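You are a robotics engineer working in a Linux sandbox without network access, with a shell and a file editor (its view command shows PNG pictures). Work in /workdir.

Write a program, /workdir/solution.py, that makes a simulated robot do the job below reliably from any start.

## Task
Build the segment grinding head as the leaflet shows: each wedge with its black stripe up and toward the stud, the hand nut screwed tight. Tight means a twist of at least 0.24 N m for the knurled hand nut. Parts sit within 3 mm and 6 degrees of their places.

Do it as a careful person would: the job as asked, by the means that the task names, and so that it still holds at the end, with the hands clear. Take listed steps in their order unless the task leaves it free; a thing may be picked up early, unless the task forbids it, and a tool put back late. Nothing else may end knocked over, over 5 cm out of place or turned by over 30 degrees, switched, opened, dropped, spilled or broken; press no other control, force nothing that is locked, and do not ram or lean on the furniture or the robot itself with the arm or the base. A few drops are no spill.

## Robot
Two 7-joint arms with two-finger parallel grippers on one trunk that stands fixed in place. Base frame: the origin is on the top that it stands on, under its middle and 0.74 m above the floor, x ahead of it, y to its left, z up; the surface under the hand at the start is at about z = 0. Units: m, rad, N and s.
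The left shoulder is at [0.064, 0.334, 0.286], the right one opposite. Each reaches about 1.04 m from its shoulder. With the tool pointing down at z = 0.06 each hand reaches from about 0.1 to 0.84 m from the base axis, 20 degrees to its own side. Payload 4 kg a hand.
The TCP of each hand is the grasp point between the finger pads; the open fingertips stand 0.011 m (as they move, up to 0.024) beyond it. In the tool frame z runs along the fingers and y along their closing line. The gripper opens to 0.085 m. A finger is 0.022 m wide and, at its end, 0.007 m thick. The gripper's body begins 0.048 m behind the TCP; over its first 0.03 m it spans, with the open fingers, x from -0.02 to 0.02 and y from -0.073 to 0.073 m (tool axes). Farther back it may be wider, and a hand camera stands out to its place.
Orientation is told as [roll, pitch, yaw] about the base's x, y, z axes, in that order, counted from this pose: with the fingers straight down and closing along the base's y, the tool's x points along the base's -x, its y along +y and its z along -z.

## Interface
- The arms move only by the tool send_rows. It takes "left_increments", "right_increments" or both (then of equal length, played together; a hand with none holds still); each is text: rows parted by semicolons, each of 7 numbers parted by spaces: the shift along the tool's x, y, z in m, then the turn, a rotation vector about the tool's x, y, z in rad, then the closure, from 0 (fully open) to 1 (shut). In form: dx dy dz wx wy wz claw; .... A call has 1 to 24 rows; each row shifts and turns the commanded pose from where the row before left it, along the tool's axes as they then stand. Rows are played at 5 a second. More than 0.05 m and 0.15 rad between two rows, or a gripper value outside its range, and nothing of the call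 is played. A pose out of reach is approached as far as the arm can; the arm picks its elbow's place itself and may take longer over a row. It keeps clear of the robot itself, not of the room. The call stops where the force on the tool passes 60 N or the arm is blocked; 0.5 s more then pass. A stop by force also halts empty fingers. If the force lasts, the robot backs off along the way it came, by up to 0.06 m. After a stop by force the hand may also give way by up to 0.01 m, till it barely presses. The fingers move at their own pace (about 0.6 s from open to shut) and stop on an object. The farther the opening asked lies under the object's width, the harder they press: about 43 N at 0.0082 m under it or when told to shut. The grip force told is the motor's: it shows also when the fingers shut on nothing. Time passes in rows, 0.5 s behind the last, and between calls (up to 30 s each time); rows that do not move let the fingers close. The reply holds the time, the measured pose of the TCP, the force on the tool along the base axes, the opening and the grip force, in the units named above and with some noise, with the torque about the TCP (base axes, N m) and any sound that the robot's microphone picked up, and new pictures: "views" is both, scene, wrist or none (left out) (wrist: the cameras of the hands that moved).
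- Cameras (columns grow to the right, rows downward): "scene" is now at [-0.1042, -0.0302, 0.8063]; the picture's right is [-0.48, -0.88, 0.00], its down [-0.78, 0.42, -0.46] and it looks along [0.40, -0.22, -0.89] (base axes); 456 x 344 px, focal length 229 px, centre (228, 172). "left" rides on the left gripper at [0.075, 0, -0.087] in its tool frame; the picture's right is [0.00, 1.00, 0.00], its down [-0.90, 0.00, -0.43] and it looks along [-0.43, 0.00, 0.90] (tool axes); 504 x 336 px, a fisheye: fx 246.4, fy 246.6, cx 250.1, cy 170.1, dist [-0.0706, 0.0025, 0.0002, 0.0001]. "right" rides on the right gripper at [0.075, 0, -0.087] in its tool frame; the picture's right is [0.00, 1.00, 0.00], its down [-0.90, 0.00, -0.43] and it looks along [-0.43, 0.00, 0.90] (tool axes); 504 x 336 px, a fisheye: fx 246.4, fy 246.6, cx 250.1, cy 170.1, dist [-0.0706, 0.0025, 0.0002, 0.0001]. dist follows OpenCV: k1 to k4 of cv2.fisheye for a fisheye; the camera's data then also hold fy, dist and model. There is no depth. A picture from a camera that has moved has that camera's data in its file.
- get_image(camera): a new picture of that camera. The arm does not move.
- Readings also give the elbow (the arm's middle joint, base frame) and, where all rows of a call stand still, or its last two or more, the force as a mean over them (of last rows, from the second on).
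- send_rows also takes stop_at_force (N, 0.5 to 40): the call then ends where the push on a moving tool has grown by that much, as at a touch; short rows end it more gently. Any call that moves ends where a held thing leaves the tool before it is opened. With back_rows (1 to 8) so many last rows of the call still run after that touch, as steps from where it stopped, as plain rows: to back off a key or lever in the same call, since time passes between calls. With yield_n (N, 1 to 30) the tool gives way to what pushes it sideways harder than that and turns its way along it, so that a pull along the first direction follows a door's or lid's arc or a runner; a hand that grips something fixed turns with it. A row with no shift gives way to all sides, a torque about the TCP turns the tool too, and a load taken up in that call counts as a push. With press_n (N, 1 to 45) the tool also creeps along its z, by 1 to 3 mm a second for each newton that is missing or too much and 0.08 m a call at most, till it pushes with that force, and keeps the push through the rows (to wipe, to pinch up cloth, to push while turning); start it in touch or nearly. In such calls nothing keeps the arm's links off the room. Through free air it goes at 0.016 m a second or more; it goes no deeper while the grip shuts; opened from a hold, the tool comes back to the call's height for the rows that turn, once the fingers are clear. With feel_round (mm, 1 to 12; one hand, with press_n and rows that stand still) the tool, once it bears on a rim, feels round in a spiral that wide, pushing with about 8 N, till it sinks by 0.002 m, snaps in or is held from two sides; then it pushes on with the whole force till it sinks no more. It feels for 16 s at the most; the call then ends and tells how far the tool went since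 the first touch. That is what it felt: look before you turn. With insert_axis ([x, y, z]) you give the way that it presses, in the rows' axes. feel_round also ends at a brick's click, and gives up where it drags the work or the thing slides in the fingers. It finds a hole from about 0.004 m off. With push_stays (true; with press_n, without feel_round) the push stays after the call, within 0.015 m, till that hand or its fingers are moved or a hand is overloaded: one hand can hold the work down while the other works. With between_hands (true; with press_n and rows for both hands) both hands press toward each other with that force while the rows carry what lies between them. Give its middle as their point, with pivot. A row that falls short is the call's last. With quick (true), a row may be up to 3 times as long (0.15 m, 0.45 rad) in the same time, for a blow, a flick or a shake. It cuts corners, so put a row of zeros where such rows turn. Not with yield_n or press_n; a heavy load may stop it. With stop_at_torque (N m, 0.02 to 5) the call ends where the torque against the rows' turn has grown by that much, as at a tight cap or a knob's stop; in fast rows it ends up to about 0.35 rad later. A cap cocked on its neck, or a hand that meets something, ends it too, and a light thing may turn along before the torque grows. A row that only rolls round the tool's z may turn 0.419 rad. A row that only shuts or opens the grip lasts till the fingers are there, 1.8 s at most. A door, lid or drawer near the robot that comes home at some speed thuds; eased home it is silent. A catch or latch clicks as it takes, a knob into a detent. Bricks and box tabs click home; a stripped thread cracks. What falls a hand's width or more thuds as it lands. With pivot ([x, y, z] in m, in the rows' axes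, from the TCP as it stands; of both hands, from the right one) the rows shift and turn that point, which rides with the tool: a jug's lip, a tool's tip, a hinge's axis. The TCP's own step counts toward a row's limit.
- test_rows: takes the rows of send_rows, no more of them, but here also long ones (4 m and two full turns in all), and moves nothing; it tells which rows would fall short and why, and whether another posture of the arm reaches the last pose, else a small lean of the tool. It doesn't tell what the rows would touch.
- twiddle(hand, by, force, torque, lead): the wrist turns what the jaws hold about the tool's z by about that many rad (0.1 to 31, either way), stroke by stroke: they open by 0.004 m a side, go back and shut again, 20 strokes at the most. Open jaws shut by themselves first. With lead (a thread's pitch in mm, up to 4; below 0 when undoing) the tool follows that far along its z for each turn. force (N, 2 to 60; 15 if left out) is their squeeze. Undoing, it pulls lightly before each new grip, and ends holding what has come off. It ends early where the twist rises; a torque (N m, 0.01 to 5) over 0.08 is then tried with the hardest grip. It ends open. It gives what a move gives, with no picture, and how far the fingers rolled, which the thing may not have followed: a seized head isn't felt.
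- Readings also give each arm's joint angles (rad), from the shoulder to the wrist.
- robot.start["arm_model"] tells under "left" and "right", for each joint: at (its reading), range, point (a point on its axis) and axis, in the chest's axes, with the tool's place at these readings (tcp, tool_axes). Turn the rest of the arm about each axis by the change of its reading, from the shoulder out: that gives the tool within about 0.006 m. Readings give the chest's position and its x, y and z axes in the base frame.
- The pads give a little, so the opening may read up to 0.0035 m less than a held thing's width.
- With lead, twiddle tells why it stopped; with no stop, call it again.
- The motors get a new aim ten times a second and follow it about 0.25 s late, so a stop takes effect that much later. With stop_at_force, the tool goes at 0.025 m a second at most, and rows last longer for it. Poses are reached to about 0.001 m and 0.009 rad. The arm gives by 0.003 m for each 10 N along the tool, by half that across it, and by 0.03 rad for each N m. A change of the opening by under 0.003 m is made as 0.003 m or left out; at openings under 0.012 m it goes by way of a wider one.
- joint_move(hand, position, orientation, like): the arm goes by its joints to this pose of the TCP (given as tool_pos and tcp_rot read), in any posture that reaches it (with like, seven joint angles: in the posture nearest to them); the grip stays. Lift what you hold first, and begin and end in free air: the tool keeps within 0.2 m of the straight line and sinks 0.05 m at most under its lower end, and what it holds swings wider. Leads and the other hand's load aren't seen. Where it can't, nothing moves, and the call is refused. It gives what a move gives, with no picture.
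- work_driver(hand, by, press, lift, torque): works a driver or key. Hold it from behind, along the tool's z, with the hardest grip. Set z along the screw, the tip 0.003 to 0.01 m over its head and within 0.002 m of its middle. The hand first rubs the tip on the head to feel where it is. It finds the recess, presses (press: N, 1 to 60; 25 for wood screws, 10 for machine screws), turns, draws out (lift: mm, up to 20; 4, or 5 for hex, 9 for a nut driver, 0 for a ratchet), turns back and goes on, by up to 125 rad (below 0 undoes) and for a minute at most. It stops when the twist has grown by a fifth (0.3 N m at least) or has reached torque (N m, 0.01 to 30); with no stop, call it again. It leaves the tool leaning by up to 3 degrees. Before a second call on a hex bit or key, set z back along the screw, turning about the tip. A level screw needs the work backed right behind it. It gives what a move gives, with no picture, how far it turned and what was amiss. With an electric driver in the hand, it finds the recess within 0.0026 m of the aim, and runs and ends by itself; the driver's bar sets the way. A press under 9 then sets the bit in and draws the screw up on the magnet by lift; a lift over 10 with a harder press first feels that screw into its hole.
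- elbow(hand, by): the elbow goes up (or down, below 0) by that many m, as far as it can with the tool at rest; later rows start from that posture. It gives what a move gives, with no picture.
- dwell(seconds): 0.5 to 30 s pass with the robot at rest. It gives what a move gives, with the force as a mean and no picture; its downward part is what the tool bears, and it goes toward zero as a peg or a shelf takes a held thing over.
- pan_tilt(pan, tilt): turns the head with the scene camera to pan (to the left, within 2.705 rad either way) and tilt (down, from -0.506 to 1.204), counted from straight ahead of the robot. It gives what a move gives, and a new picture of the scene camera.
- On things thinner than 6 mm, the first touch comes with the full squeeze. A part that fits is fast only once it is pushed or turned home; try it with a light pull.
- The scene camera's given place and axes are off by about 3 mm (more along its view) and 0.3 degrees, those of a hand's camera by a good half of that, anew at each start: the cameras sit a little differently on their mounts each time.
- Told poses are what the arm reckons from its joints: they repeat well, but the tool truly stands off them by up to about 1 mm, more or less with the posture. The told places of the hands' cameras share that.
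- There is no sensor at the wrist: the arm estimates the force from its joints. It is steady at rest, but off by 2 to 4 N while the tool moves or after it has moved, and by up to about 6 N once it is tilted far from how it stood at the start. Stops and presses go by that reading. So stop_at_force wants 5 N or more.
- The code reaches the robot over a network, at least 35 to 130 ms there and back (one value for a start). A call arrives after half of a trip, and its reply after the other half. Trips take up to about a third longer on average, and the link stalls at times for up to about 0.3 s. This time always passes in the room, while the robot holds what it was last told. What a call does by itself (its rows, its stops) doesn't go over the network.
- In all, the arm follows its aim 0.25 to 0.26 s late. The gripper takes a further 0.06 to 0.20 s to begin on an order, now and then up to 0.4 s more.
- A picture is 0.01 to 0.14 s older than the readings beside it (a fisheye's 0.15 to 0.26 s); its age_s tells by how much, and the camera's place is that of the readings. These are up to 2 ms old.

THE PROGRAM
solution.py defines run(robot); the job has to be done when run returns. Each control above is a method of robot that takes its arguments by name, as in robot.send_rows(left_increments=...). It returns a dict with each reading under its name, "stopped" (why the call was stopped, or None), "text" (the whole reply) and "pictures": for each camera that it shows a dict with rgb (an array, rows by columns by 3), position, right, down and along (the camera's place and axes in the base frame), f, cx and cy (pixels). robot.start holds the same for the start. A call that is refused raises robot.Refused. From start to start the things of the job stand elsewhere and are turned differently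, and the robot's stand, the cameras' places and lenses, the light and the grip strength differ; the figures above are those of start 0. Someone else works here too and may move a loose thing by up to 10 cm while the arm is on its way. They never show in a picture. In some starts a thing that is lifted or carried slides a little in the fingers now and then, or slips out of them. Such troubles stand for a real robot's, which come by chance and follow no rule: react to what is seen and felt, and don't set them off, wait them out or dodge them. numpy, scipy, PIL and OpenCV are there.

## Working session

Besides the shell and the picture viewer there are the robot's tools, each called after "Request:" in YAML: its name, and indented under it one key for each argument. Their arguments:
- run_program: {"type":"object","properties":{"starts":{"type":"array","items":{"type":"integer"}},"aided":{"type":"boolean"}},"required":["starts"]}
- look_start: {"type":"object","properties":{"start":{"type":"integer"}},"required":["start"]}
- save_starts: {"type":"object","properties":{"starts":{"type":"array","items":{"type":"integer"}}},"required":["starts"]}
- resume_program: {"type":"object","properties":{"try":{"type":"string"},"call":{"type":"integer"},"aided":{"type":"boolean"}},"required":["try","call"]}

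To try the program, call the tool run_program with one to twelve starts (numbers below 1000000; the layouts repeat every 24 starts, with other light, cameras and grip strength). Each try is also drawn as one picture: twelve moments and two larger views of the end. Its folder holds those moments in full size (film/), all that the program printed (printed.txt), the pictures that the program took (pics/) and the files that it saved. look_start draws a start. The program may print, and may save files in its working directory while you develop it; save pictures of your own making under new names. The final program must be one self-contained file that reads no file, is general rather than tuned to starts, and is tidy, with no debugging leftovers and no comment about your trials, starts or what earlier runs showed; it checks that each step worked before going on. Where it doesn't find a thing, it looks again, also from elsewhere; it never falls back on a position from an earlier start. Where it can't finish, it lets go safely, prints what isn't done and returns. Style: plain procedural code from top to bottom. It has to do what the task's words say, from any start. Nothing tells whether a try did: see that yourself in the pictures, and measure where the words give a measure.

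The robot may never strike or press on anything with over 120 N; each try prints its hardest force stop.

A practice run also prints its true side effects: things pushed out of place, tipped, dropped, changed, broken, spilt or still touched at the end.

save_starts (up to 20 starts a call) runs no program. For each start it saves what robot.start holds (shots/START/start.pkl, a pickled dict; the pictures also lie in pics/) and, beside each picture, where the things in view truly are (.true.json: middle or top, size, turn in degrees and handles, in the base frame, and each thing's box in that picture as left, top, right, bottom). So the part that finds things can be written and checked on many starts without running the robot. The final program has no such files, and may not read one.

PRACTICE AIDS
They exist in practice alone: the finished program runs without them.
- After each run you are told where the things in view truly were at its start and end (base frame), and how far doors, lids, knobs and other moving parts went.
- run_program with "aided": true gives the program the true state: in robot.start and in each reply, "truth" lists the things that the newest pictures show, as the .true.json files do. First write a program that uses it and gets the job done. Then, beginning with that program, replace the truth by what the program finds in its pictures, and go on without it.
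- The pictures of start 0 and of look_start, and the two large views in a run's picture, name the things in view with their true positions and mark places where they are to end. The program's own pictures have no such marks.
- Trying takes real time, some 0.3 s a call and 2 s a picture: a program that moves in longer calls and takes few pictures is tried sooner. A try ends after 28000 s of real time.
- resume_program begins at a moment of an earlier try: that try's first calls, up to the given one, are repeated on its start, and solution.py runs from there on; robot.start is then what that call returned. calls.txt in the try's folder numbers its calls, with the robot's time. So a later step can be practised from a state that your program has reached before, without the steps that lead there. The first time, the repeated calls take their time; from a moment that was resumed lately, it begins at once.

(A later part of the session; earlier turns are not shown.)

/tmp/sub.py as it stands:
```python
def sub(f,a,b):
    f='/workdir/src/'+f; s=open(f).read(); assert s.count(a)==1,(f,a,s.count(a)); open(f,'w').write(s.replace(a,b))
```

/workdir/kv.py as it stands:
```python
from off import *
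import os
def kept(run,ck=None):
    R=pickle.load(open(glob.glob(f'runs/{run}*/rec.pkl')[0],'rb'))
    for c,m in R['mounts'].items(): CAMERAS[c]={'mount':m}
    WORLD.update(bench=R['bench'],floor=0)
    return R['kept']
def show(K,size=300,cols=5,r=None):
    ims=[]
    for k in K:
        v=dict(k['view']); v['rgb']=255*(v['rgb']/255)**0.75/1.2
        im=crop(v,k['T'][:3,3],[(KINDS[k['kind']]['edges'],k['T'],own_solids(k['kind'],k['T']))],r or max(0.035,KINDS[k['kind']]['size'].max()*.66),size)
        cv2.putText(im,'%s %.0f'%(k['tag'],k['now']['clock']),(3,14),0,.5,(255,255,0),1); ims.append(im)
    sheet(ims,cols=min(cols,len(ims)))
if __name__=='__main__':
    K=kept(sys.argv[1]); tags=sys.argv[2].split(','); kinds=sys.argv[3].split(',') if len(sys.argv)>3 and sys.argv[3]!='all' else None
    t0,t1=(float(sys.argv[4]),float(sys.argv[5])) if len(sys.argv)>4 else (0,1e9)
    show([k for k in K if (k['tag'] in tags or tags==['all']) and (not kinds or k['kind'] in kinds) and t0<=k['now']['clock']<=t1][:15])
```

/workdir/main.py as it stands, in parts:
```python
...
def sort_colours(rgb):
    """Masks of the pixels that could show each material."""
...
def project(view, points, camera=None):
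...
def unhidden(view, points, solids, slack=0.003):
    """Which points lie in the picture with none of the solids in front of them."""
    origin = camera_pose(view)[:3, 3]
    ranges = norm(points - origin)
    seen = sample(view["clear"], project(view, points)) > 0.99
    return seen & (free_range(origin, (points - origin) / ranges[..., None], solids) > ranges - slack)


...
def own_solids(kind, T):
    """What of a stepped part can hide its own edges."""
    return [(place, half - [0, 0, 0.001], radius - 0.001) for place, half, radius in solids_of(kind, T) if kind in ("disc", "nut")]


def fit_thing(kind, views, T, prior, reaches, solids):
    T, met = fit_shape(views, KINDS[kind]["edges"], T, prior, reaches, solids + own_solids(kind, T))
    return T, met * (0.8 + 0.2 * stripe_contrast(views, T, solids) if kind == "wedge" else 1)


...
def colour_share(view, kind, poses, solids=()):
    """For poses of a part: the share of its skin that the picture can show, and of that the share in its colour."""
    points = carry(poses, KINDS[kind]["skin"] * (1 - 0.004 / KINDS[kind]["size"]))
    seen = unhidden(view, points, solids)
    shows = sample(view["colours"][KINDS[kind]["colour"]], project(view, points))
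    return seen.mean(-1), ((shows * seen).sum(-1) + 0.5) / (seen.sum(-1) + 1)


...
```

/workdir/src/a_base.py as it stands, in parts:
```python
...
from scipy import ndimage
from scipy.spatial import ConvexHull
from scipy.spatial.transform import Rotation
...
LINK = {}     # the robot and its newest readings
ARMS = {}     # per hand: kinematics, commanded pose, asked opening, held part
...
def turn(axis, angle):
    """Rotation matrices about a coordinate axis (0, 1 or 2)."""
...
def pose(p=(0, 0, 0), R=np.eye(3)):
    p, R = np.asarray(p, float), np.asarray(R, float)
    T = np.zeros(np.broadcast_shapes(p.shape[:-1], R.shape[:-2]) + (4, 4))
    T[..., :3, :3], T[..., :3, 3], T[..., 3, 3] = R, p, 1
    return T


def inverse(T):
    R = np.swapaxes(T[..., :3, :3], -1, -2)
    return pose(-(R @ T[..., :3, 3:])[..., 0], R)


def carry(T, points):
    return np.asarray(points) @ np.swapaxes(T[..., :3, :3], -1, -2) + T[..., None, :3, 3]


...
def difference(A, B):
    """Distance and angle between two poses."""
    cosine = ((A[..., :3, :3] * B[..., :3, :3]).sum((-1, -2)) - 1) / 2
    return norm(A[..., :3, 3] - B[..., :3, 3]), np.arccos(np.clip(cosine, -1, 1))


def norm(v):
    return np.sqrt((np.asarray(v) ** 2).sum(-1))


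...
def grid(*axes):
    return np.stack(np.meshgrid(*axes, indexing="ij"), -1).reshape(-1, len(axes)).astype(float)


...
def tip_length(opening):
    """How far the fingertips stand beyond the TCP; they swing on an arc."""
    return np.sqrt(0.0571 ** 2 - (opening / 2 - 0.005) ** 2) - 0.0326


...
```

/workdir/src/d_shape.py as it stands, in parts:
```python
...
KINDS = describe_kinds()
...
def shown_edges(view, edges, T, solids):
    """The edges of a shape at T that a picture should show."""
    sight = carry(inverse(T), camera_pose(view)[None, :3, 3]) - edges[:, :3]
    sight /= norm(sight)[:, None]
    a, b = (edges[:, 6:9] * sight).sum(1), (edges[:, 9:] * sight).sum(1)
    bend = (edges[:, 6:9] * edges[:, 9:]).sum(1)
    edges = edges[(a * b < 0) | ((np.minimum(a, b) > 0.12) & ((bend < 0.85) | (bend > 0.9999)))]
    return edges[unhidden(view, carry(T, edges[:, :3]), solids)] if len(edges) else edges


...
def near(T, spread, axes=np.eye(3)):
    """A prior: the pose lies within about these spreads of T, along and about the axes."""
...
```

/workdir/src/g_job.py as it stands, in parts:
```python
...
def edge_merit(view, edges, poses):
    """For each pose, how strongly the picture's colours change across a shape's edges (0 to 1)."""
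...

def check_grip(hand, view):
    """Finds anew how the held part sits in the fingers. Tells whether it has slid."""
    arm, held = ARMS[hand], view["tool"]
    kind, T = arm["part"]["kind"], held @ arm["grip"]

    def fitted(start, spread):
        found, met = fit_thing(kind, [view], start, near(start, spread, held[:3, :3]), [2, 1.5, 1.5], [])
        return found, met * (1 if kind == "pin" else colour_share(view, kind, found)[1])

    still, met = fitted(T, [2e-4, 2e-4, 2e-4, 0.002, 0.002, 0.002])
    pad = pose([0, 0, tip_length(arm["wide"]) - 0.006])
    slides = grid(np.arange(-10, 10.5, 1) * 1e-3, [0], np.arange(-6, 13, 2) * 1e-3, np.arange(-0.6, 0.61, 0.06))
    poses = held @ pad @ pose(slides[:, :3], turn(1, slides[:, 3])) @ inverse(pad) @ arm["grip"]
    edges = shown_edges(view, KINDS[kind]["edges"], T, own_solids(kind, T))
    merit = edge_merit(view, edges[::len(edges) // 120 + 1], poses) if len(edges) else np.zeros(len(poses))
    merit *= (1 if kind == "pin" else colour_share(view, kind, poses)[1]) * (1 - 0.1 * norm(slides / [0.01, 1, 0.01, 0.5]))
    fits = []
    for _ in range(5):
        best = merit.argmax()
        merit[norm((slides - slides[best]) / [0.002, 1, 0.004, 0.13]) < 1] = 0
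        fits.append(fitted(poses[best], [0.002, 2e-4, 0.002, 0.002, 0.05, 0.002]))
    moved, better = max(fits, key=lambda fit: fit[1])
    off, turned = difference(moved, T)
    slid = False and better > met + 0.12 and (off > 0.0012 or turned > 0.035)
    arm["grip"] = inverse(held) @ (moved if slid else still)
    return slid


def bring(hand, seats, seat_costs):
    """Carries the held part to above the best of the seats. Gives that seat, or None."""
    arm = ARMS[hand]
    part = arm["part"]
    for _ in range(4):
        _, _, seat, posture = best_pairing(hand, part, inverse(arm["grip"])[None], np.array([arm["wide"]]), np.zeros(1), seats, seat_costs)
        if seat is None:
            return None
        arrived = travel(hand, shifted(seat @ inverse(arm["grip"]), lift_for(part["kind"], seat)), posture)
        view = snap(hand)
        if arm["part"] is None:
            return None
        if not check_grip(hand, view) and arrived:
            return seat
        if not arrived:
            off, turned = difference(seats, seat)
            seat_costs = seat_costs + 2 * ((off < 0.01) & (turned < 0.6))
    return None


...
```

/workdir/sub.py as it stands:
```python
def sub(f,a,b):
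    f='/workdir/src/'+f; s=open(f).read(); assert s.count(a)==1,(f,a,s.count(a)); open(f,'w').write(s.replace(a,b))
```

```bash
cd /workdir; grep -v -e '^right' -e '^left' -e '^chest' -e '^head' -e 'confirm 0' runs/014_start4/printed.txt | cut -c1-150 | head -90
```

```text
[  23.9 #18] survey
[  27.0 #21]   jm right
[  61.8 #58]   jm right
[  64.9 #60] stock {'wedge': (0, 1)} ['right']
[  64.9 #60] plan pin right head cost 0.9 [ -32.9 -198.    28.5] up [-0. -0.  1.] w 10 tilt 0
[ 116.2 #79]   sink [-0.23  0.23 17.25] -> [ 0.19  0.56 -0.05]
[ 118.0 #81] plan pin right head cost 0.7 [ -92.7 -193.4   28.5] up [-0. -0.  1.] w 10 tilt 0
[ 137.3 #101]   sink [-0.12  0.35 17.43] -> [ 0.09  0.12 -0.07]
  inspect pin [1.12 0.66 0.59] [-0.1 -0.4 -1. ]
  inspect pin [1.8  1.04 0.56] [ 0.1  1.4 -1.2]
[ 148.8 #111] plan sleeve right head cost 1.4 [  32.5 -348.1    6.5] up [0. 0. 1.] w 28 tilt 0
[ 170.8 #131]   sink [-0.62 -0.03 53.48] -> [-0.59 -0.24  0.08]
  inspect sleeve [0.86 0.79 0.45] [-0.2  0.4 -0.7]
[ 191.1 #153]   FORGET wedge by examine [-167.  -55.   21.]
[ 191.1 #153]   identify wedge 3 0.35 [-167.1  -54.5   21.9] up [-0. -0.  1.] TRUE off [ 1.2 -0.7 -1.9] tilt 0 (mine 0)
[ 191.1 #153] plan wedge right head cost 1.5 [125.4  61.7  20. ] up [-0.  0.  1.] w 30 tilt 0
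[ 201.2 #162]   stop: send_rows stopped in row 4 (right hand): the held thing left the tool; the commanded pose is now the measured one 
[ 202.5 #162]   FORGET wedge by note [123.  62. 170.]
[ 204.6 #163]   TAKE FAILED 0.0
[ 217.4 #175]   identify wedge 3 0.45 [117.6  17.5  15. ] up [-0.21 -0.98  0.  ] TRUE off [1.3 0.4 0. ] tilt 90 (mine 90)
[ 217.4 #175]   identify wedge 3 0.46 [117.6  17.5  15. ] up [-0.21 -0.98  0.  ] TRUE off [1.3 0.4 0. ] tilt 90 (mine 90)
[ 217.4 #175]   identify wedge 3 0.46 [117.6  17.4  15. ] up [-0.21 -0.98  0.  ] TRUE off [1.3 0.4 0. ] tilt 90 (mine 90)
[ 217.4 #175]   identify wedge 3 0.23 [116.8  17.4  20. ] up [ 0. -0. -1.] TRUE off [ 2.   0.4 -5. ] tilt 90 (mine 0)
[ 217.4 #175]   identify wedge 3 0.45 [117.6  17.5  15. ] up [-0.21 -0.98  0.  ] TRUE off [1.3 0.4 0. ] tilt 90 (mine 90)
[ 217.4 #175] plan wedge right head cost 1.5 [ 150.1 -111.4   20. ] up [-0.  0.  1.] w 30 tilt 0
[ 238.7 #194]   sink [-0.74  0.09 27.31] -> [0.44 0.02 0.1 ]
[ 240.8 #196] plan wedge right head cost 1.6 [ 116.6 -206.1   20. ] up [0. 0. 1.] w 30 tilt 0
[ 254.6 #209]   grip [ 0.2 -0.1  0.1] 0.0 met 0.23 / 0.73 TRUE off [ 1.3 -0.4 -3.3] tilt 1 (mine 0)
[ 256.6 #212]   grip [ 0.1 -0.1  0.1] -0.01 met 0.41 / 0.70 TRUE off [ 0.8  0.2 -3.2] tilt 1 (mine 0)
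[ 261.7 #216]   sink [-0.22  0.29 27.2 ] -> [0.08 0.19 2.8 ]
[ 264.0 #218]   sink [-0.19  0.09  4.4 ] -> [0.11 0.36 2.9 ]
[ 266.3 #220]   sink [0.28 0.12 3.8 ] -> [0.04 0.19 3.  ]
[ 269.1 #224]   grip [ 0.1 -0.   0.1] -0.0 met 0.44 / 0.82 TRUE off [ 0.7 -0.3 -2.8] tilt 0 (mine 0)
[ 274.3 #228]   sink [ 0.45 -0.31 27.04] -> [0.08 0.76 2.75]
[ 276.8 #230] plan wedge right head cost 2.1 [-242.1 -176.7   20. ] up [0. 0. 1.] w 30 tilt 15
[ 302.8 #250]   sink [-0.71  0.78 27.18] -> [-0.26  0.39  0.19]
[ 304.7 #252] plan wedge right head cost 1.1 [  91.7 -288.6   20. ] up [-0.  0.  1.] w 30 tilt 0
[ 313.9 #261]   stop: send_rows stopped in row 4 (right hand): the held thing left the tool; the commanded pose is now the measured one 
[ 315.1 #261]   FORGET wedge by note [  93. -288.  147.]
[ 317.2 #262]   TAKE FAILED 0.0
[ 327.8 #274]   identify wedge 3 0.49 [  65.1 -297.6    5.4] up [-0.89 -0.43  0.12] TRUE off [ 1.8  0.3 -0.4] tilt 83 (mine 83)
[ 327.8 #274]   identify wedge 3 0.43 [  66.2 -297.1    7.8] up [-0.9  -0.44  0.  ] TRUE off [ 0.8 -0.3 -2.8] tilt 83 (mine 90)
[ 327.8 #274]   identify wedge 3 0.43 [  66.3 -297.     7.9] up [-0.9  -0.44  0.  ] TRUE off [ 0.7 -0.3 -2.9] tilt 83 (mine 90)
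[ 327.8 #274]   identify wedge 3 0.42 [  66.2 -297.     7.8] up [-0.9  -0.44  0.  ] TRUE off [ 0.7 -0.3 -2.8] tilt 83 (mine 90)
[ 327.8 #274]   identify wedge 3 0.41 [  66.2 -297.     7.8] up [-0.9  -0.44  0.  ] TRUE off [ 0.7 -0.3 -2.8] tilt 83 (mine 90)
[ 327.8 #274]   identify wedge 3 0.49 [  65.2 -297.6    5.4] up [-0.89 -0.44  0.12] TRUE off [ 1.8  0.2 -0.4] tilt 83 (mine 83)
[ 327.8 #274] plan wedge right head cost 4.1 [  65.2 -297.6    5.4] up [-0.89 -0.44  0.12] w 30 tilt 38
[ 333.3 #277]   jm right
[ 353.1 #294]   sink [-0.65  0.1  27.7 ] -> [-0.34  0.16  1.64]
[ 355.2 #296] plan wedge right head cost 4.2 [-167.1  -54.5   21.9] up [-0. -0.  1.] w 30 tilt 45
[ 360.8 #299]   jm right
[ 381.0 #316]   sink [-0.58 -0.14 27.46] -> [-0.5   0.55 -0.18]
[ 383.1 #318] plan wedge right TABLE cost 11.7 [117.6  17.5  15. ] up [-0.21 -0.98  0.  ] w 40 tilt 0
[ 394.3 #326]   set down
[ 403.1 #335]   sink  -> 
[ 405.3 #337] plan wedge right head cost 7.4 [ -80.8 -300.3   15. ] up [-1.  0.  0.] w 14 tilt 60
[ 409.0 #340]   jm right
[ 430.8 #358]   sink [-0.95 -0.05 27.03] -> [-0.43 -0.23 25.59]
[ 437.3 #366]   sink [ 0.05  0.14 27.  ] -> [ 0.09  0.21 25.26]
[ 454.5 #367]   FELT [-2.15  2.47 23.85] None
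[ 456.9 #371]   grip [ 0.  -0.1  0. ] 0.0 met 0.25 / 0.70 TRUE off [-1.7 -2.9 -0.5] tilt 13 (mine 0)
[ 460.9 #375]   sink [-2.59  0.41 24.33] -> [-2.55  0.66 24.28]
[ 478.0 #376]   FELT [ 4.37 -0.94 22.47] None
[ 480.4 #380]   grip [0. 0. 0.] 0.0 met 0.31 / 0.62 TRUE off [-1.2 -2.4  2.6] tilt 13 (mine 0)
[ 484.2 #384]   sink [ 6.43 -4.82 22.86] -> [ 5.89 -4.6  22.82]
[ 501.4 #385]   FELT [ 1.61 -5.69 22.22] None
[ 502.3 #386]   INSERT FAILED
[ 504.3 #390]   jm right
[ 506.0 #392]   grip [-0. -0. -0.] -0.0 met 0.49 / 0.70 TRUE off [-1.1 -1.4  3.1] tilt 10 (mine 0)
[ 507.9 #395]   grip [-0.  -0.1 -0. ] 0.0 met 0.41 / 0.60 TRUE off [-1.2 -1.1  3.1] tilt 10 (mine 0)
[ 512.1 #399]   sink [-0.43 -0.11 27.55] -> [-0.33  0.52 20.95]
[ 514.5 #401]   sink [-1.63 -0.94 22.51] -> [-1.3  -0.51 20.81]
[ 517.2 #403]   sink [-2.64 -0.15 22.61] -> [-2.31 -0.1  20.65]
[ 519.8 #407]   grip [ 0. -0.  0.] 0.0 met 0.38 / 0.65 TRUE off [-2.3 -3.1  3.4] tilt 15 (mine 0)
[ 524.2 #411]   sink [ 0.09 -0.85 27.79] -> [ 0.07  0.99 20.49]
[ 526.6 #413]   sink [-1.42 -1.59 22.27] -> [-1.23 -1.   20.88]
[ 529.1 #415]   sink [-2.7   0.21 22.47] -> [-2.37  0.81 20.59]
[ 531.6 #419]   grip [ 0. -0. -0.] 0.0 met 0.29 / 0.68 TRUE off [-2.9 -3.4  3.4] tilt 19 (mine 0)
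[ 535.9 #423]   sink [-1.02 -0.3  27.13] -> [-0.98  0.69 20.02]
[ 538.3 #425]   sink [-0.97 -1.01 22.08] -> [-0.56 -0.4  20.58]
[ 540.8 #427]   sink [-2.04 -0.44 22.25] -> [-2.14  0.03 20.58]
[ 543.2 #431]   grip [-0. -0. -0.] -0.0 met 0.30 / 0.77 TRUE off [-2.7 -4.8  3.9] tilt 23 (mine 0)
[ 547.7 #435]   sink [-0.64 -0.23 27.26] -> [-0.88  0.7  20.06]
[ 550.1 #437]   sink [-1.62 -0.57 21.46] -> [-0.5  -0.7  20.81]
[ 552.6 #439]   sink [-2.36  0.21 22.32] -> [-2.36  1.05 20.15]
[ 553.6 #440]   INSERT FAILED
[ 556.2 #445]   grip [-0.  0. -0.] -0.0 met 0.28 / 0.72 TRUE off [-4.1 -5.8  4.6] tilt 27 (mine 0)
[ 558.2 #448]   grip [ 0.  -0.1  0. ] 0.0 met 0.16 / 0.45 TRUE off [-3.4 -6.2  4.2] tilt 27 (mine 0)
[ 562.5 #452]   sink [-0.07 -0.33 27.19] -> [-0.11  1.27 19.9 ]
[ 565.0 #454]   sink [-1.29 -1.5  21.61] -> [-0.71  0.03 20.5 ]
```

```bash
cd /workdir; grep -v -e '^right' -e '^left' -e '^chest' -e '^head' -e 'confirm 0' runs/014_start4/printed.txt | tail -n +91 | grep -v -e ' sink ' -e FELT -e 'it sank' | cut -c1-140 | head -90; grep -v -e 'confirm 0' runs/014_start0/printed.txt | cut -c1-140 | head -32
```

```text
[ 569.9 #460]   grip [ 0.   0.1 -0. ] 0.0 met 0.25 / 0.74 TRUE off [-4.2 -6.4  4.1] tilt 27 (mine 0)
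[ 581.4 #472]   grip [0. 0. 0.] 0.0 met 0.23 / 0.74 TRUE off [-3.4 -6.1  4.2] tilt 27 (mine 0)
[ 593.2 #484]   grip [ 0.  0. -0.] 0.0 met 0.25 / 0.73 TRUE off [-3.6 -6.1  4.1] tilt 27 (mine 0)
[ 603.4 #493]   INSERT FAILED
[ 604.4 #494]   set down
[ 607.4 #498]   grip [-0.  -0.1  0. ] 0.0 met 0.23 / 0.57 TRUE off [-6.5  0.6  4.7] tilt 27 (mine 0)
[ 610.3 #502]   grip [ 0. -0.  0.] 0.0 met 0.27 / 0.75 TRUE off [-6.3  0.3  4.7] tilt 27 (mine 0)
/workdir/tr.py:25: RuntimeWarning: invalid value encountered in arccos
  say('plan',r['part']['kind'],r['hand'],'head' if r['to_head'] else 'TABLE','cost %.1f'%r['cost'],where(r['part']['pose']),'w %.0f tilt %.0
[ 615.1 #505] plan wedge right head cost 1.1 [ -81.5 -300.3   20. ] up [ 0. -0.  1.] w 30 tilt nan
[ 619.3 #509]   NOT CONFIRMED 0.10 [0. 0. 0.] TRUE off [-22.5   1.5  -0. ] tilt 0 (mine 0)
[ 619.3 #509]   TAKE FAILED 0.0397
[ 630.5 #521]   FORGET wedge by examine [ -82. -300.   20.]
[ 630.5 #521]   identify wedge 3 0.43 [-105.2 -298.9   19.9] up [ 0. -0.  1.] TRUE off [ 1.2 -0.1  0.1] tilt 0 (mine 0)
[ 630.5 #521] plan wedge right head cost 1.3 [-105.2 -298.9   19.9] up [ 0. -0.  1.] w 30 tilt 0
  inspect wedge [0.53 1.28 0.66] [0.1 0.2 0.5]
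  inspect wedge [0.58 0.63 0.57] [-0.  -0.4 -0.4]
  inspect wedge [1.04 0.98 0.64] [ 0.5  0.3 -0.9]
  inspect wedge [0.84 1.88 0.66] [-0.   0.4 -0.7]
  inspect wedge [0.91 0.97 0.72] [-0.2  0.4 -0.8]
  inspect wedge [0.37 1.96 0.72] [-0.2 -0.1 -0.3]
[ 664.0 #550] plan disc right head cost 1.1 [113.3 346.4  13.1] up [ 0. -0.  1.] w 38 tilt 0
[ 678.7 #563]   grip [ 0.3 -0.1  0.1] -0.01 met 0.21 / 0.57 TRUE off [ 1.2 -0.1 -2.8] tilt 0 (mine 0)
[ 680.6 #566]   grip [0.1 0.1 0. ] 0.01 met 0.26 / 0.57 TRUE off [ 1.   0.9 -2.8] tilt 0 (mine 0)
[ 699.2 #582]   grip [0.2 0.1 0.1] 0.01 met 0.26 / 0.57 TRUE off [ 1.1  0.4 -2.6] tilt 0 (mine 0)
[ 717.6 #596]   jm right
  inspect disc [0.93 0.55 0.54] [ 0.6 -0.5 -0.5]
[ 720.8 #598] plan segment right head cost 0.9 [ 30.6 127.8  42.5] up [-0. -0.  1.] w 18 tilt 0
[ 741.9 #619] plan segment right head cost 1.5 [-82.6 114.7  42.5] up [ 0. -0.  1.] w 50 tilt 15
[ 765.4 #640] plan segment right head cost 2.1 [-154.9   10.1   42.5] up [0. 0. 1.] w 18 tilt 15
[ 785.5 #661] plan segment right head cost 2.9 [-181.3   70.3   42.5] up [ 0. -0.  1.] w 18 tilt 30
[ 800.8 #674]   grip [ 0.  -0.1  0. ] -0.01 met 0.31 / 0.63 TRUE off [ 0.9 -0.1 -4.8] tilt 3 (mine 0)
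[ 802.6 #677]   grip [ 0.  -0.1  0. ] -0.0 met 0.33 / 0.52 TRUE off [ 0.7 -0.1 -5.1] tilt 3 (mine 0)
[ 808.7 #685]   grip [0. 0. 0.] -0.0 met 0.42 / 0.56 TRUE off [ 1.2  0.1 -5.5] tilt 2 (mine 0)
[ 831.9 #694]   grip [ 0.1 -0.   0. ] -0.02 met 0.57 / 0.60 TRUE off [ 2.  -2.9 -5.2] tilt 6 (mine 0)
[ 855.0 #703]   grip [ 0.1 -0.1  0. ] -0.02 met 0.48 / 0.58 TRUE off [ 2.5 -4.5 -4. ] tilt 9 (mine 0)
[ 876.9 #709]   INSERT FAILED
[ 878.8 #713]   jm right
[ 880.3 #714]   jm right
[ 882.4 #716]   grip [0. 0. 0.] -0.01 met 0.39 / 0.53 TRUE off [ 3.4 -5.2 -3.5] tilt 10 (mine 0)
[ 884.5 #719]   grip [0.1 0.1 0. ] -0.02 met 0.44 / 0.60 TRUE off [ 3.2 -5.4 -3.3] tilt 10 (mine 0)
[ 890.6 #727]   grip [-0. -0.  0.] -0.0 met 0.48 / 0.53 TRUE off [ 3.  -5.4 -3.1] tilt 10 (mine 0)
[ 913.9 #736]   grip [-0. -0. -0.] 0.0 met 0.51 / 0.55 TRUE off [ 3.5 -4.8 -2.8] tilt 11 (mine 0)
[ 937.6 #745]   grip [0. 0. 0.] -0.01 met 0.38 / 0.71 TRUE off [ 2.4 -3.9 -2.3] tilt 9 (mine 0)
[ 959.1 #751]   INSERT FAILED
[ 961.3 #755]   jm right
[ 962.6 #756]   jm right
[ 964.6 #758]   grip [ 0.1 -0.2  0. ] -0.02 met 0.38 / 0.69 TRUE off [ 3.7 -4.2 -1.5] tilt 9 (mine 0)
[ 966.5 #761]   grip [ 0. -0. -0.] -0.0 met 0.34 / 0.60 TRUE off [ 3.6 -3.5 -1.3] tilt 9 (mine 0)
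[ 972.9 #769]   grip [0.1 0.1 0. ] -0.02 met 0.40 / 0.58 TRUE off [ 3.6 -3.7 -1.6] tilt 9 (mine 0)
[ 996.3 #778]   grip [0. 0. 0.] -0.01 met 0.43 / 0.50 TRUE off [ 3.2 -4.1 -1.5] tilt 9 (mine 0)
[1019.5 #787]   grip [ 0.1 -0.   0. ] -0.02 met 0.49 / 0.56 TRUE off [ 3.  -5.9 -0.4] tilt 10 (mine 1)
[1041.5 #793]   INSERT FAILED
[1042.4 #794]   set down
[1045.4 #797]   jm right
[1048.6 #799]   grip [ 0. -0.  0.] -0.0 met 0.24 / 0.75 TRUE off [ 5.9  1.4 -0.2] tilt 10 (mine 0)
[1051.5 #803]   grip [ 0.1 -0.1  0. ] -0.02 met 0.45 / 0.84 TRUE off [ 6.   1.4 -0.3] tilt 10 (mine 0)
[1064.0 #818]   FORGET segment by examine [ -0. 340.  43.]
[1064.0 #818]   identify segment 3 0.51 [ 13.4 340.3  42.5] up [-0.  0.  1.] TRUE off [0.3 1.2 0.5] tilt 0 (mine 0)
[1064.0 #818] plan segment right head cost 1.8 [-190.8  237.1   42.5] up [ 0.  0. -1.] w 18 tilt 15
[1079.4 #829]   jm right
[1081.4 #830]   jm right
[1093.8 #841] plan segment right head cost 0.8 [-113.5  300.9   42.5] up [-0. -0.  1.] w 50 tilt 0
[1109.8 #854]   grip [ 0.1 -0.   0. ] -0.0 met 0.14 / 0.51 TRUE off [ 0.7 -0.7 -4. ] tilt 0 (mine 0)
[1111.9 #857]   grip [ 0.1 -0.   0. ] 0.01 met 0.17 / 0.53 TRUE off [ 0.6  0.3 -3.7] tilt 0 (mine 0)
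[1122.0 #867]   grip [0.1 0.  0. ] 0.01 met 0.22 / 0.54 TRUE off [ 0.4  0.2 -3.6] tilt 0 (mine 0)
[1132.3 #877]   grip [ 0.1 -0.  -0. ] 0.03 met 0.26 / 0.56 TRUE off [ 0.7  0.4 -3.6] tilt 0 (mine 0)
[1142.2 #887]   grip [0.2 0.  0. ] 0.02 met 0.27 / 0.55 TRUE off [ 0.4 -0.2 -3.6] tilt 0 (mine 0)
[1150.9 #894]   INSERT FAILED
[1153.6 #899]   grip [ 0.1  0.  -0. ] 0.03 met 0.33 / 0.51 TRUE off [ 0.1  0.9 -3.6] tilt 0 (mine 0)
[1155.7 #902]   grip [0.2 0.  0. ] 0.04 met 0.32 / 0.55 TRUE off [ 0.6  0.5 -3.6] tilt 0 (mine 0)
[1165.5 #912]   grip [ 0.1  0.1 -0. ] 0.03 met 0.30 / 0.54 TRUE off [ 0.5  0.4 -3.5] tilt 0 (mine 0)
[1175.7 #922]   grip [ 0.1 -0.   0. ] 0.04 met 0.33 / 0.55 TRUE off [ 0.3  0.3 -3.6] tilt 0 (mine 0)
[1185.7 #932]   grip [ 0.1 -0.  -0. ] 0.04 met 0.34 / 0.54 TRUE off [-0.2  0.9 -3.9] tilt 0 (mine 0)
[1194.2 #939]   INSERT FAILED
[1196.9 #944]   grip [-0.  -0.1 -0. ] -0.01 met 0.37 / 0.54 TRUE off [ 0.1  1.2 -3.8] tilt 0 (mine 0)
[1198.9 #947]   grip [ 0.2 -0.   0. ] 0.04 met 0.31 / 0.57 TRUE off [-0.1  1.  -3.6] tilt 0 (mine 0)
[1209.0 #957]   grip [0.2 0.  0. ] 0.03 met 0.36 / 0.56 TRUE off [ 0.2  1.  -3.3] tilt 0 (mine 0)
[1219.2 #967]   grip [0.2 0.  0. ] 0.02 met 0.34 / 0.55 TRUE off [ 0.1  0.4 -3.4] tilt 0 (mine 0)
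[1229.5 #977]   grip [0.2 0.1 0. ] 0.03 met 0.32 / 0.55 TRUE off [-0.6  0.3 -3.8] tilt 0 (mine 0)
[1238.1 #984]   INSERT FAILED
[1239.0 #985]   set down
[1242.0 #989]   grip [ 0.1 -0.1  0. ] 0.0 met 0.30 / 0.53 TRUE off [-0.4  0.8 -5.7] tilt 0 (mine 1)
[1245.0 #993]   grip [ 0.   0.1 -0. ] 0.01 met 0.32 / 0.59 TRUE off [  0.4   0.3 -12.8] tilt 0 (mine 0)
[1258.8 #1008]   FORGET segment by examine [ -22. -319.   55.]
[1258.8 #1008]   identify segment 3 0.47 [ -23.  -317.6   42.5] up [-0.  0.  1.] TRUE off [ 1.  -1.   0.5] tilt 0 (mine 0)
[1258.8 #1008] plan segment right head cost 0.7 [ -23.  -317.6   42.5] up [-0.  0.  1.] w 18 tilt 0
[1280.5 #1029] plan segment right head cost 0.6 [ 13.4 340.3  42.5] up [-0.  0.  1.] w 50 tilt 0
[1290.1 #1038]   stop: send_rows stopped in row 4 (right hand): the held thing left the tool; the commanded pose is now the measured one 
[1291.5 #1038]   FORGET segment by note [ 13. 341. 200.]
[  24.9 #19] survey
[  32.1 #26]   jm right
[  60.4 #60] stock {} ['right']
[  60.4 #60] plan pin right head cost 1.4 [   7.1 -232.1   28.5] up [-0. -0.  1.] w 10 tilt 0
[ 110.4 #79]   sink [-0.77 -0.05 17.39] -> [ 0.01  0.01 -0.21]
[ 112.5 #81] plan pin right head cost 1.5 [ -52.9 -229.2   28.5] up [-0. -0.  1.] w 10 tilt 0
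[ 133.9 #101]   sink [-0.64  0.23 16.7 ] -> [-0.04 -0.12 -0.2 ]
  inspect pin [1.44 1.72 0.51] [ 0.1  0.4 -1.4]
  inspect pin [1.54 0.93 0.61] [-0.1 -0.2 -1.5]
[ 147.5 #111] plan sleeve right head cost 2.0 [  77.  -325.3    6.5] up [-0.  0.  1.] w 28 tilt 0
[ 170.6 #130]   sink [-0.71 -0.29 52.73] -> [ 0.3  -0.03  0.03]
  inspect sleeve [1.15 0.79 0.49] [-0.1  0.5 -1. ]
[ 184.4 #140] plan wedge right head cost 2.2 [ -53.2 -105.    20. ] up [-0. -0.  1.] w 30 tilt 15
[ 208.6 #160]   sink [ 0.04  0.06 26.74] -> [-0.   -0.16  0.14]
[ 210.7 #162] plan wedge right head cost 2.5 [  59.5 -106.5   20. ] up [-0.  0.  1.] w 30 tilt 0
[ 230.9 #181]   sink [ 0.66  0.56 28.09] -> [ 0.69  0.59 -0.31]
[ 232.8 #183] plan wedge right head cost 3.1 [-142.7  -95.6   20. ] up [ 0. -0.  1.] w 30 tilt 30
[ 252.6 #202]   sink [-0.32 -0.35 27.37] -> [ 1.42 -0.75 -0.7 ]
[ 255.6 #204] plan wedge right head cost 2.3 [-121.3 -146.5   20. ] up [ 0. -0.  1.] w 30 tilt 15
[ 277.3 #224]   sink [-0.42 -0.18 28.18] -> [-0.6  -0.36 -0.49]
[ 279.2 #226] plan wedge right head cost 1.6 [-140.8 -231.1   20. ] up [-0.  0.  1.] w 30 tilt 0
[ 309.9 #246]   sink [-0.53  0.35 27.22] -> [1.59 0.12 0.11]
[ 311.8 #248] plan wedge right head cost 1.2 [ -42.9 -393.4   20. ] up [-0. -0.  1.] w 30 tilt 0
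[ 334.6 #268]   sink [-0.44  0.01 27.59] -> [0.3  0.04 0.49]
  inspect wedge [0.87 0.69 0.66] [-0.7 -0.1 -0.5]
  inspect wedge [1.32 0.75 0.72] [ 0.   1.  -0.8]
  inspect wedge [0.7  1.87 0.73] [-0.   0.3 -0.6]
  inspect wedge [0.74 0.87 0.71] [-0.6  0.1 -0.4]
  inspect wedge [0.48 1.5  0.71] [-0.  -0.1 -0.5]
  inspect wedge [0.75 0.53 0.7 ] [ 0.5 -0.3 -0.5]
[ 348.2 #278] plan disc right head cost 1.4 [147.8 378.8  13. ] up [ 0. -0.  1.] w 38 tilt 0
[ 371.2 #298]   sink [ 0.46 -0.07 39.12] -> [-0.04 -0.17  0.42]
```

```bash
cd /workdir; python - <<'E'
from sub import sub
s=open('src/g_job.py').read()
a=s.index('def check_grip'); b=s.index('def bring')
s=s[:a]+'''def check_grip(hand, view):
    """Finds anew how the held part sits in the fingers. Tells whether it has slid.

    A part slides mostly along its weight and turns about the pads.
    """
    arm, held = ARMS[hand], view["tool"]
    kind, T = arm["part"]["kind"], held @ arm["grip"]
    if kind != "disc":
        view = {**view, "clear": np.ones_like(view["clear"])}
    pad = held @ pose([0, 0, tip_length(arm["wide"]) - 0.006], turn(1, np.arctan2(-held[2, 0], -held[2, 2])))
    hanging = inverse(pad) @ T

    def coloured(poses):
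        return 1 if kind == "pin" else colour_share(view, kind, poses)[1]

    def fitted(start, spread):
        prior = near(start, spread, pad[:3, :3])
        found, met = fit_thing(kind, [view], start @ hanging, lambda T: prior(T @ inverse(hanging)), [2, 1.5, 1.5], [])
        return found, met * coloured(found)

    still, met = fitted(pad, [1.5e-4, 2e-4, 1.5e-4, 0.002, 0.002, 0.002])
    slides = grid([0] if kind == "pin" else [-0.0024, -0.0012, 0, 0.0012, 0.0024], [0], np.arange(-0.005, 0.0101, 0.001),
                  np.arange(-0.09, 0.1, 0.03) if kind == "pin" else np.arange(-0.6, 0.61, 0.03))
    odd = norm(slides / [0.0025, 1, 0.012, 0.5])
    pads = pad @ pose(slides[:, :3], turn(1, slides[:, 3]))
    edges = shown_edges(view, KINDS[kind]["edges"], T, own_solids(kind, T))
    merit = edge_merit(view, edges[::len(edges) // 120 + 1], pads @ hanging) * coloured(pads @ hanging) * (1 - 0.15 * odd)
    fits = []
    for _ in range(4):
        best = merit.argmax()
        merit[norm((slides - slides[best]) / [0.002, 1, 0.0025, 0.08]) < 1] = 0
        found, score = fitted(pads[best], [2e-4, 2e-4, 0.002, 0.002, 0.02, 0.002])
        fits.append((score * (1 - 0.1 * odd[best]), found))
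    better, moved = max(fits, key=lambda fit: fit[0])
    off, turned = difference(moved, T)
    slid = better > met + 0.08 and (off > 0.0015 or turned > 0.03)
    arm["grip"] = inverse(held) @ (moved if slid else still)
    LINK["debug"] = (met, better, moved, still)
    return slid


'''+s[b:]
open('src/g_job.py','w').write(s)
sub('d_shape.py','''    edges = edges[(a * b < 0) | ((np.minimum(a, b) > 0.12) & ((bend < 0.85) | (bend > 0.9999)))]
    return edges[unhidden(view, carry(T, edges[:, :3]), solids)] if len(edges) else edges
''','''    outline, inner = edges[a * b < 0], edges[(np.minimum(a, b) > 0.12) & ((bend < 0.85) | (bend > 0.9999))]
    if len(outline) and len(inner):
        apart = cKDTree(project(view, carry(T, outline[:, :3]))).query(project(view, carry(T, inner[:, :3])))[0]
        inner = inner[apart > 2.2]
    edges = np.vstack([outline, inner])
    return edges[unhidden(view, carry(T, edges[:, :3]), solids)] if len(edges) else edges
''')
sub('a_base.py','import ConvexHull','import ConvexHull, cKDTree')
E
./build.sh
cat > t8.py <<'E'
from kv import *
def test(run,kinds=None,verbose=True):
    K=kept(run); out=[]; lastT=None
    for k in K:
        if k['tag'] not in('held','slid') or (kinds and k['kind'] not in kinds): continue
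        v=k['view']; v['colours']=sort_colours(v['rgb']); h=v['camera']
        ARMS[h]={'part':{'kind':k['kind']},'grip':inverse(v['tool'])@k['T0'],'wide':k['wide']}
        t=time.time(); r=M.check_grip(h,v); met,better,moved,still=LINK['debug']; T=v['tool']@ARMS[h]['grip']
        if k['true']:
            c,y,tilt=min(k['true'],key=lambda x:norm(np.array(x[0])-T[:3,3]))
            if norm(c-T[:3,3])>.03: c=None
        else: c=None
        f=lambda T:'%s %4.1f'%(' '.join('%5.1f'%x for x in (c-T[:3,3])*1000),np.degrees(np.arccos(min(1,abs(T[2,2]))))-min(tilt,180-tilt)) if c is not None else ' '.join('%5.1f'%x for x in (k['T0']-T)[:3,3]*1000)
        if verbose: print('%4.0f %-7s w%2.0f %s %.2f %.2f | nominal %s | moved %s | tt %2.0f'%(k['now']['clock'],k['kind'],k['wide']*1000,'SLID' if r else '    ',met,better,f(k['T0']),f(moved),np.degrees(np.arccos(min(1,-v['tool'][2,2])))))
        out.append(dict(k,T=moved))
    return out
if __name__=='__main__':
    o=test(sys.argv[1],sys.argv[2].split(',') if len(sys.argv)>2 else None); show(o[:20])
E
python t8.py 014_start0
```

```text
 104 pin     w10      0.36 0.38 | nominal   0.1   0.7   0.5  0.3 | moved   0.0   0.4   2.4  5.0 | tt  0
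 106 pin     w10      0.40 0.43 | nominal   0.1   0.6  -0.1  0.3 | moved  -0.0   0.3   2.1  5.3 | tt  0
 127 pin     w10      0.29 0.32 | nominal  -0.3   1.0   0.0  0.2 | moved  -0.5   0.0   1.4  5.2 | tt  0
 129 pin     w10      0.43 0.43 | nominal  -0.1   0.8   0.0  0.2 | moved  -0.4  -0.0   1.0  5.1 | tt  0
 162 sleeve  w28      0.39 0.43 | nominal  -0.0   1.1  -0.7  0.1 | moved   0.0   1.2   0.1  1.7 | tt  0
 164 sleeve  w28      0.44 0.48 | nominal   0.1   1.0  -0.2  0.1 | moved   0.1   1.0   0.7  0.2 | tt  0
 202 wedge   w30 SLID 0.38 0.71 | nominal   0.3   0.2  -0.2  0.1 | moved   0.9  -0.1  -1.3  2.0 | tt 15
 204 wedge   w30      0.57 0.64 | nominal   0.1   0.0  -0.2  0.1 | moved   0.7  -0.1  -0.5  1.9 | tt 15
 224 wedge   w30      0.63 0.63 | nominal   0.3   0.9   0.3  0.2 | moved   0.6   0.9   0.6  0.2 | tt  0
 226 wedge   w30      0.66 0.68 | nominal  -0.5   1.0  -0.2  0.2 | moved  -0.3   1.0   0.3  0.1 | tt  0
 245 wedge   w30      0.69 0.72 | nominal   1.0   0.3  -0.0  0.2 | moved   1.2   0.3  -0.0  0.7 | tt 30
 247 wedge   w30      0.40 0.51 | nominal   1.1   0.9   0.5  0.1 | moved   1.1   0.8   1.2  0.1 | tt 30
 270 wedge   w30      0.76 0.83 | nominal   0.2   1.2   0.5  0.4 | moved   0.3   1.7   0.9  0.9 | tt 15
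 272 wedge   w30      0.65 0.83 | nominal  -0.3   1.3   0.4  0.4 | moved  -0.1   1.5   1.0  0.5 | tt 15
 303 wedge   w30 SLID 0.18 0.61 | nominal  -0.9   0.8  -0.5  0.5 | moved   1.6  -0.5   0.4  1.6 | tt  0
 305 wedge   w30 SLID 0.17 0.62 | nominal  -0.6   0.2   0.2  0.5 | moved   1.7  -1.0   0.9  1.1 | tt  0
 328 wedge   w30 SLID 0.55 0.74 | nominal   0.2  -0.4   0.1  0.5 | moved   1.6   0.3   0.8  1.5 | tt  1
 330 wedge   w30      0.61 0.69 | nominal   0.0   0.4  -0.1  0.4 | moved   0.3   0.4  -0.6  1.0 | tt  1
 363 disc    w38      0.42 0.51 | nominal   0.1  -0.1   0.3  0.2 | moved   1.1   0.4   0.3  0.6 | tt  0
 365 disc    w38      0.52 0.56 | nominal   0.5  -0.4  -0.4  0.1 | moved   0.6  -0.1  -0.8  0.6 | tt  0
 400 segment w18      0.38 0.44 | nominal  -0.3   0.5   0.5  0.2 | moved   0.1   0.5  -0.1  0.5 | tt 15
 402 segment w18      0.39 0.44 | nominal   0.6   0.7  -0.5  0.2 | moved   0.8   0.5  -0.9  0.5 | tt 15
 423 segment w50      0.41 0.46 | nominal   0.5  -0.1  -0.2  0.1 | moved  -0.2   0.4  -1.8  0.6 | tt 15
 425 segment w50      0.40 0.45 | nominal   1.0   0.3  -0.3  0.1 | moved   0.3   0.7  -2.0  0.9 | tt 15
 447 segment w18      0.35 0.43 | nominal  -0.9  -0.0   0.2 -0.9 | moved  -0.7   0.1  -0.5 -0.9 | tt 30
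 449 segment w18      0.44 0.45 | nominal  -0.4  -0.3  -0.1 -0.8 | moved  -0.2  -0.2  -0.4 -1.0 | tt 30
 472 segment w50      0.55 0.58 | nominal  -0.1  -0.7  -0.4  0.1 | moved   0.2  -0.5  -0.9  0.4 | tt  0
 474 segment w50      0.56 0.60 | nominal   0.5  -0.4  -0.4  0.1 | moved   0.6  -0.4  -0.4  0.2 | tt  0
 510 segment w18      0.23 0.28 | nominal  -0.2   1.2  -0.2  0.3 | moved   0.4   1.0  -0.9  1.2 | tt 16
 512 segment w18 SLID 0.16 0.24 | nominal  -0.4   0.8   0.5  0.2 | moved  -1.1   2.5  -1.9  3.5 | tt 15
```

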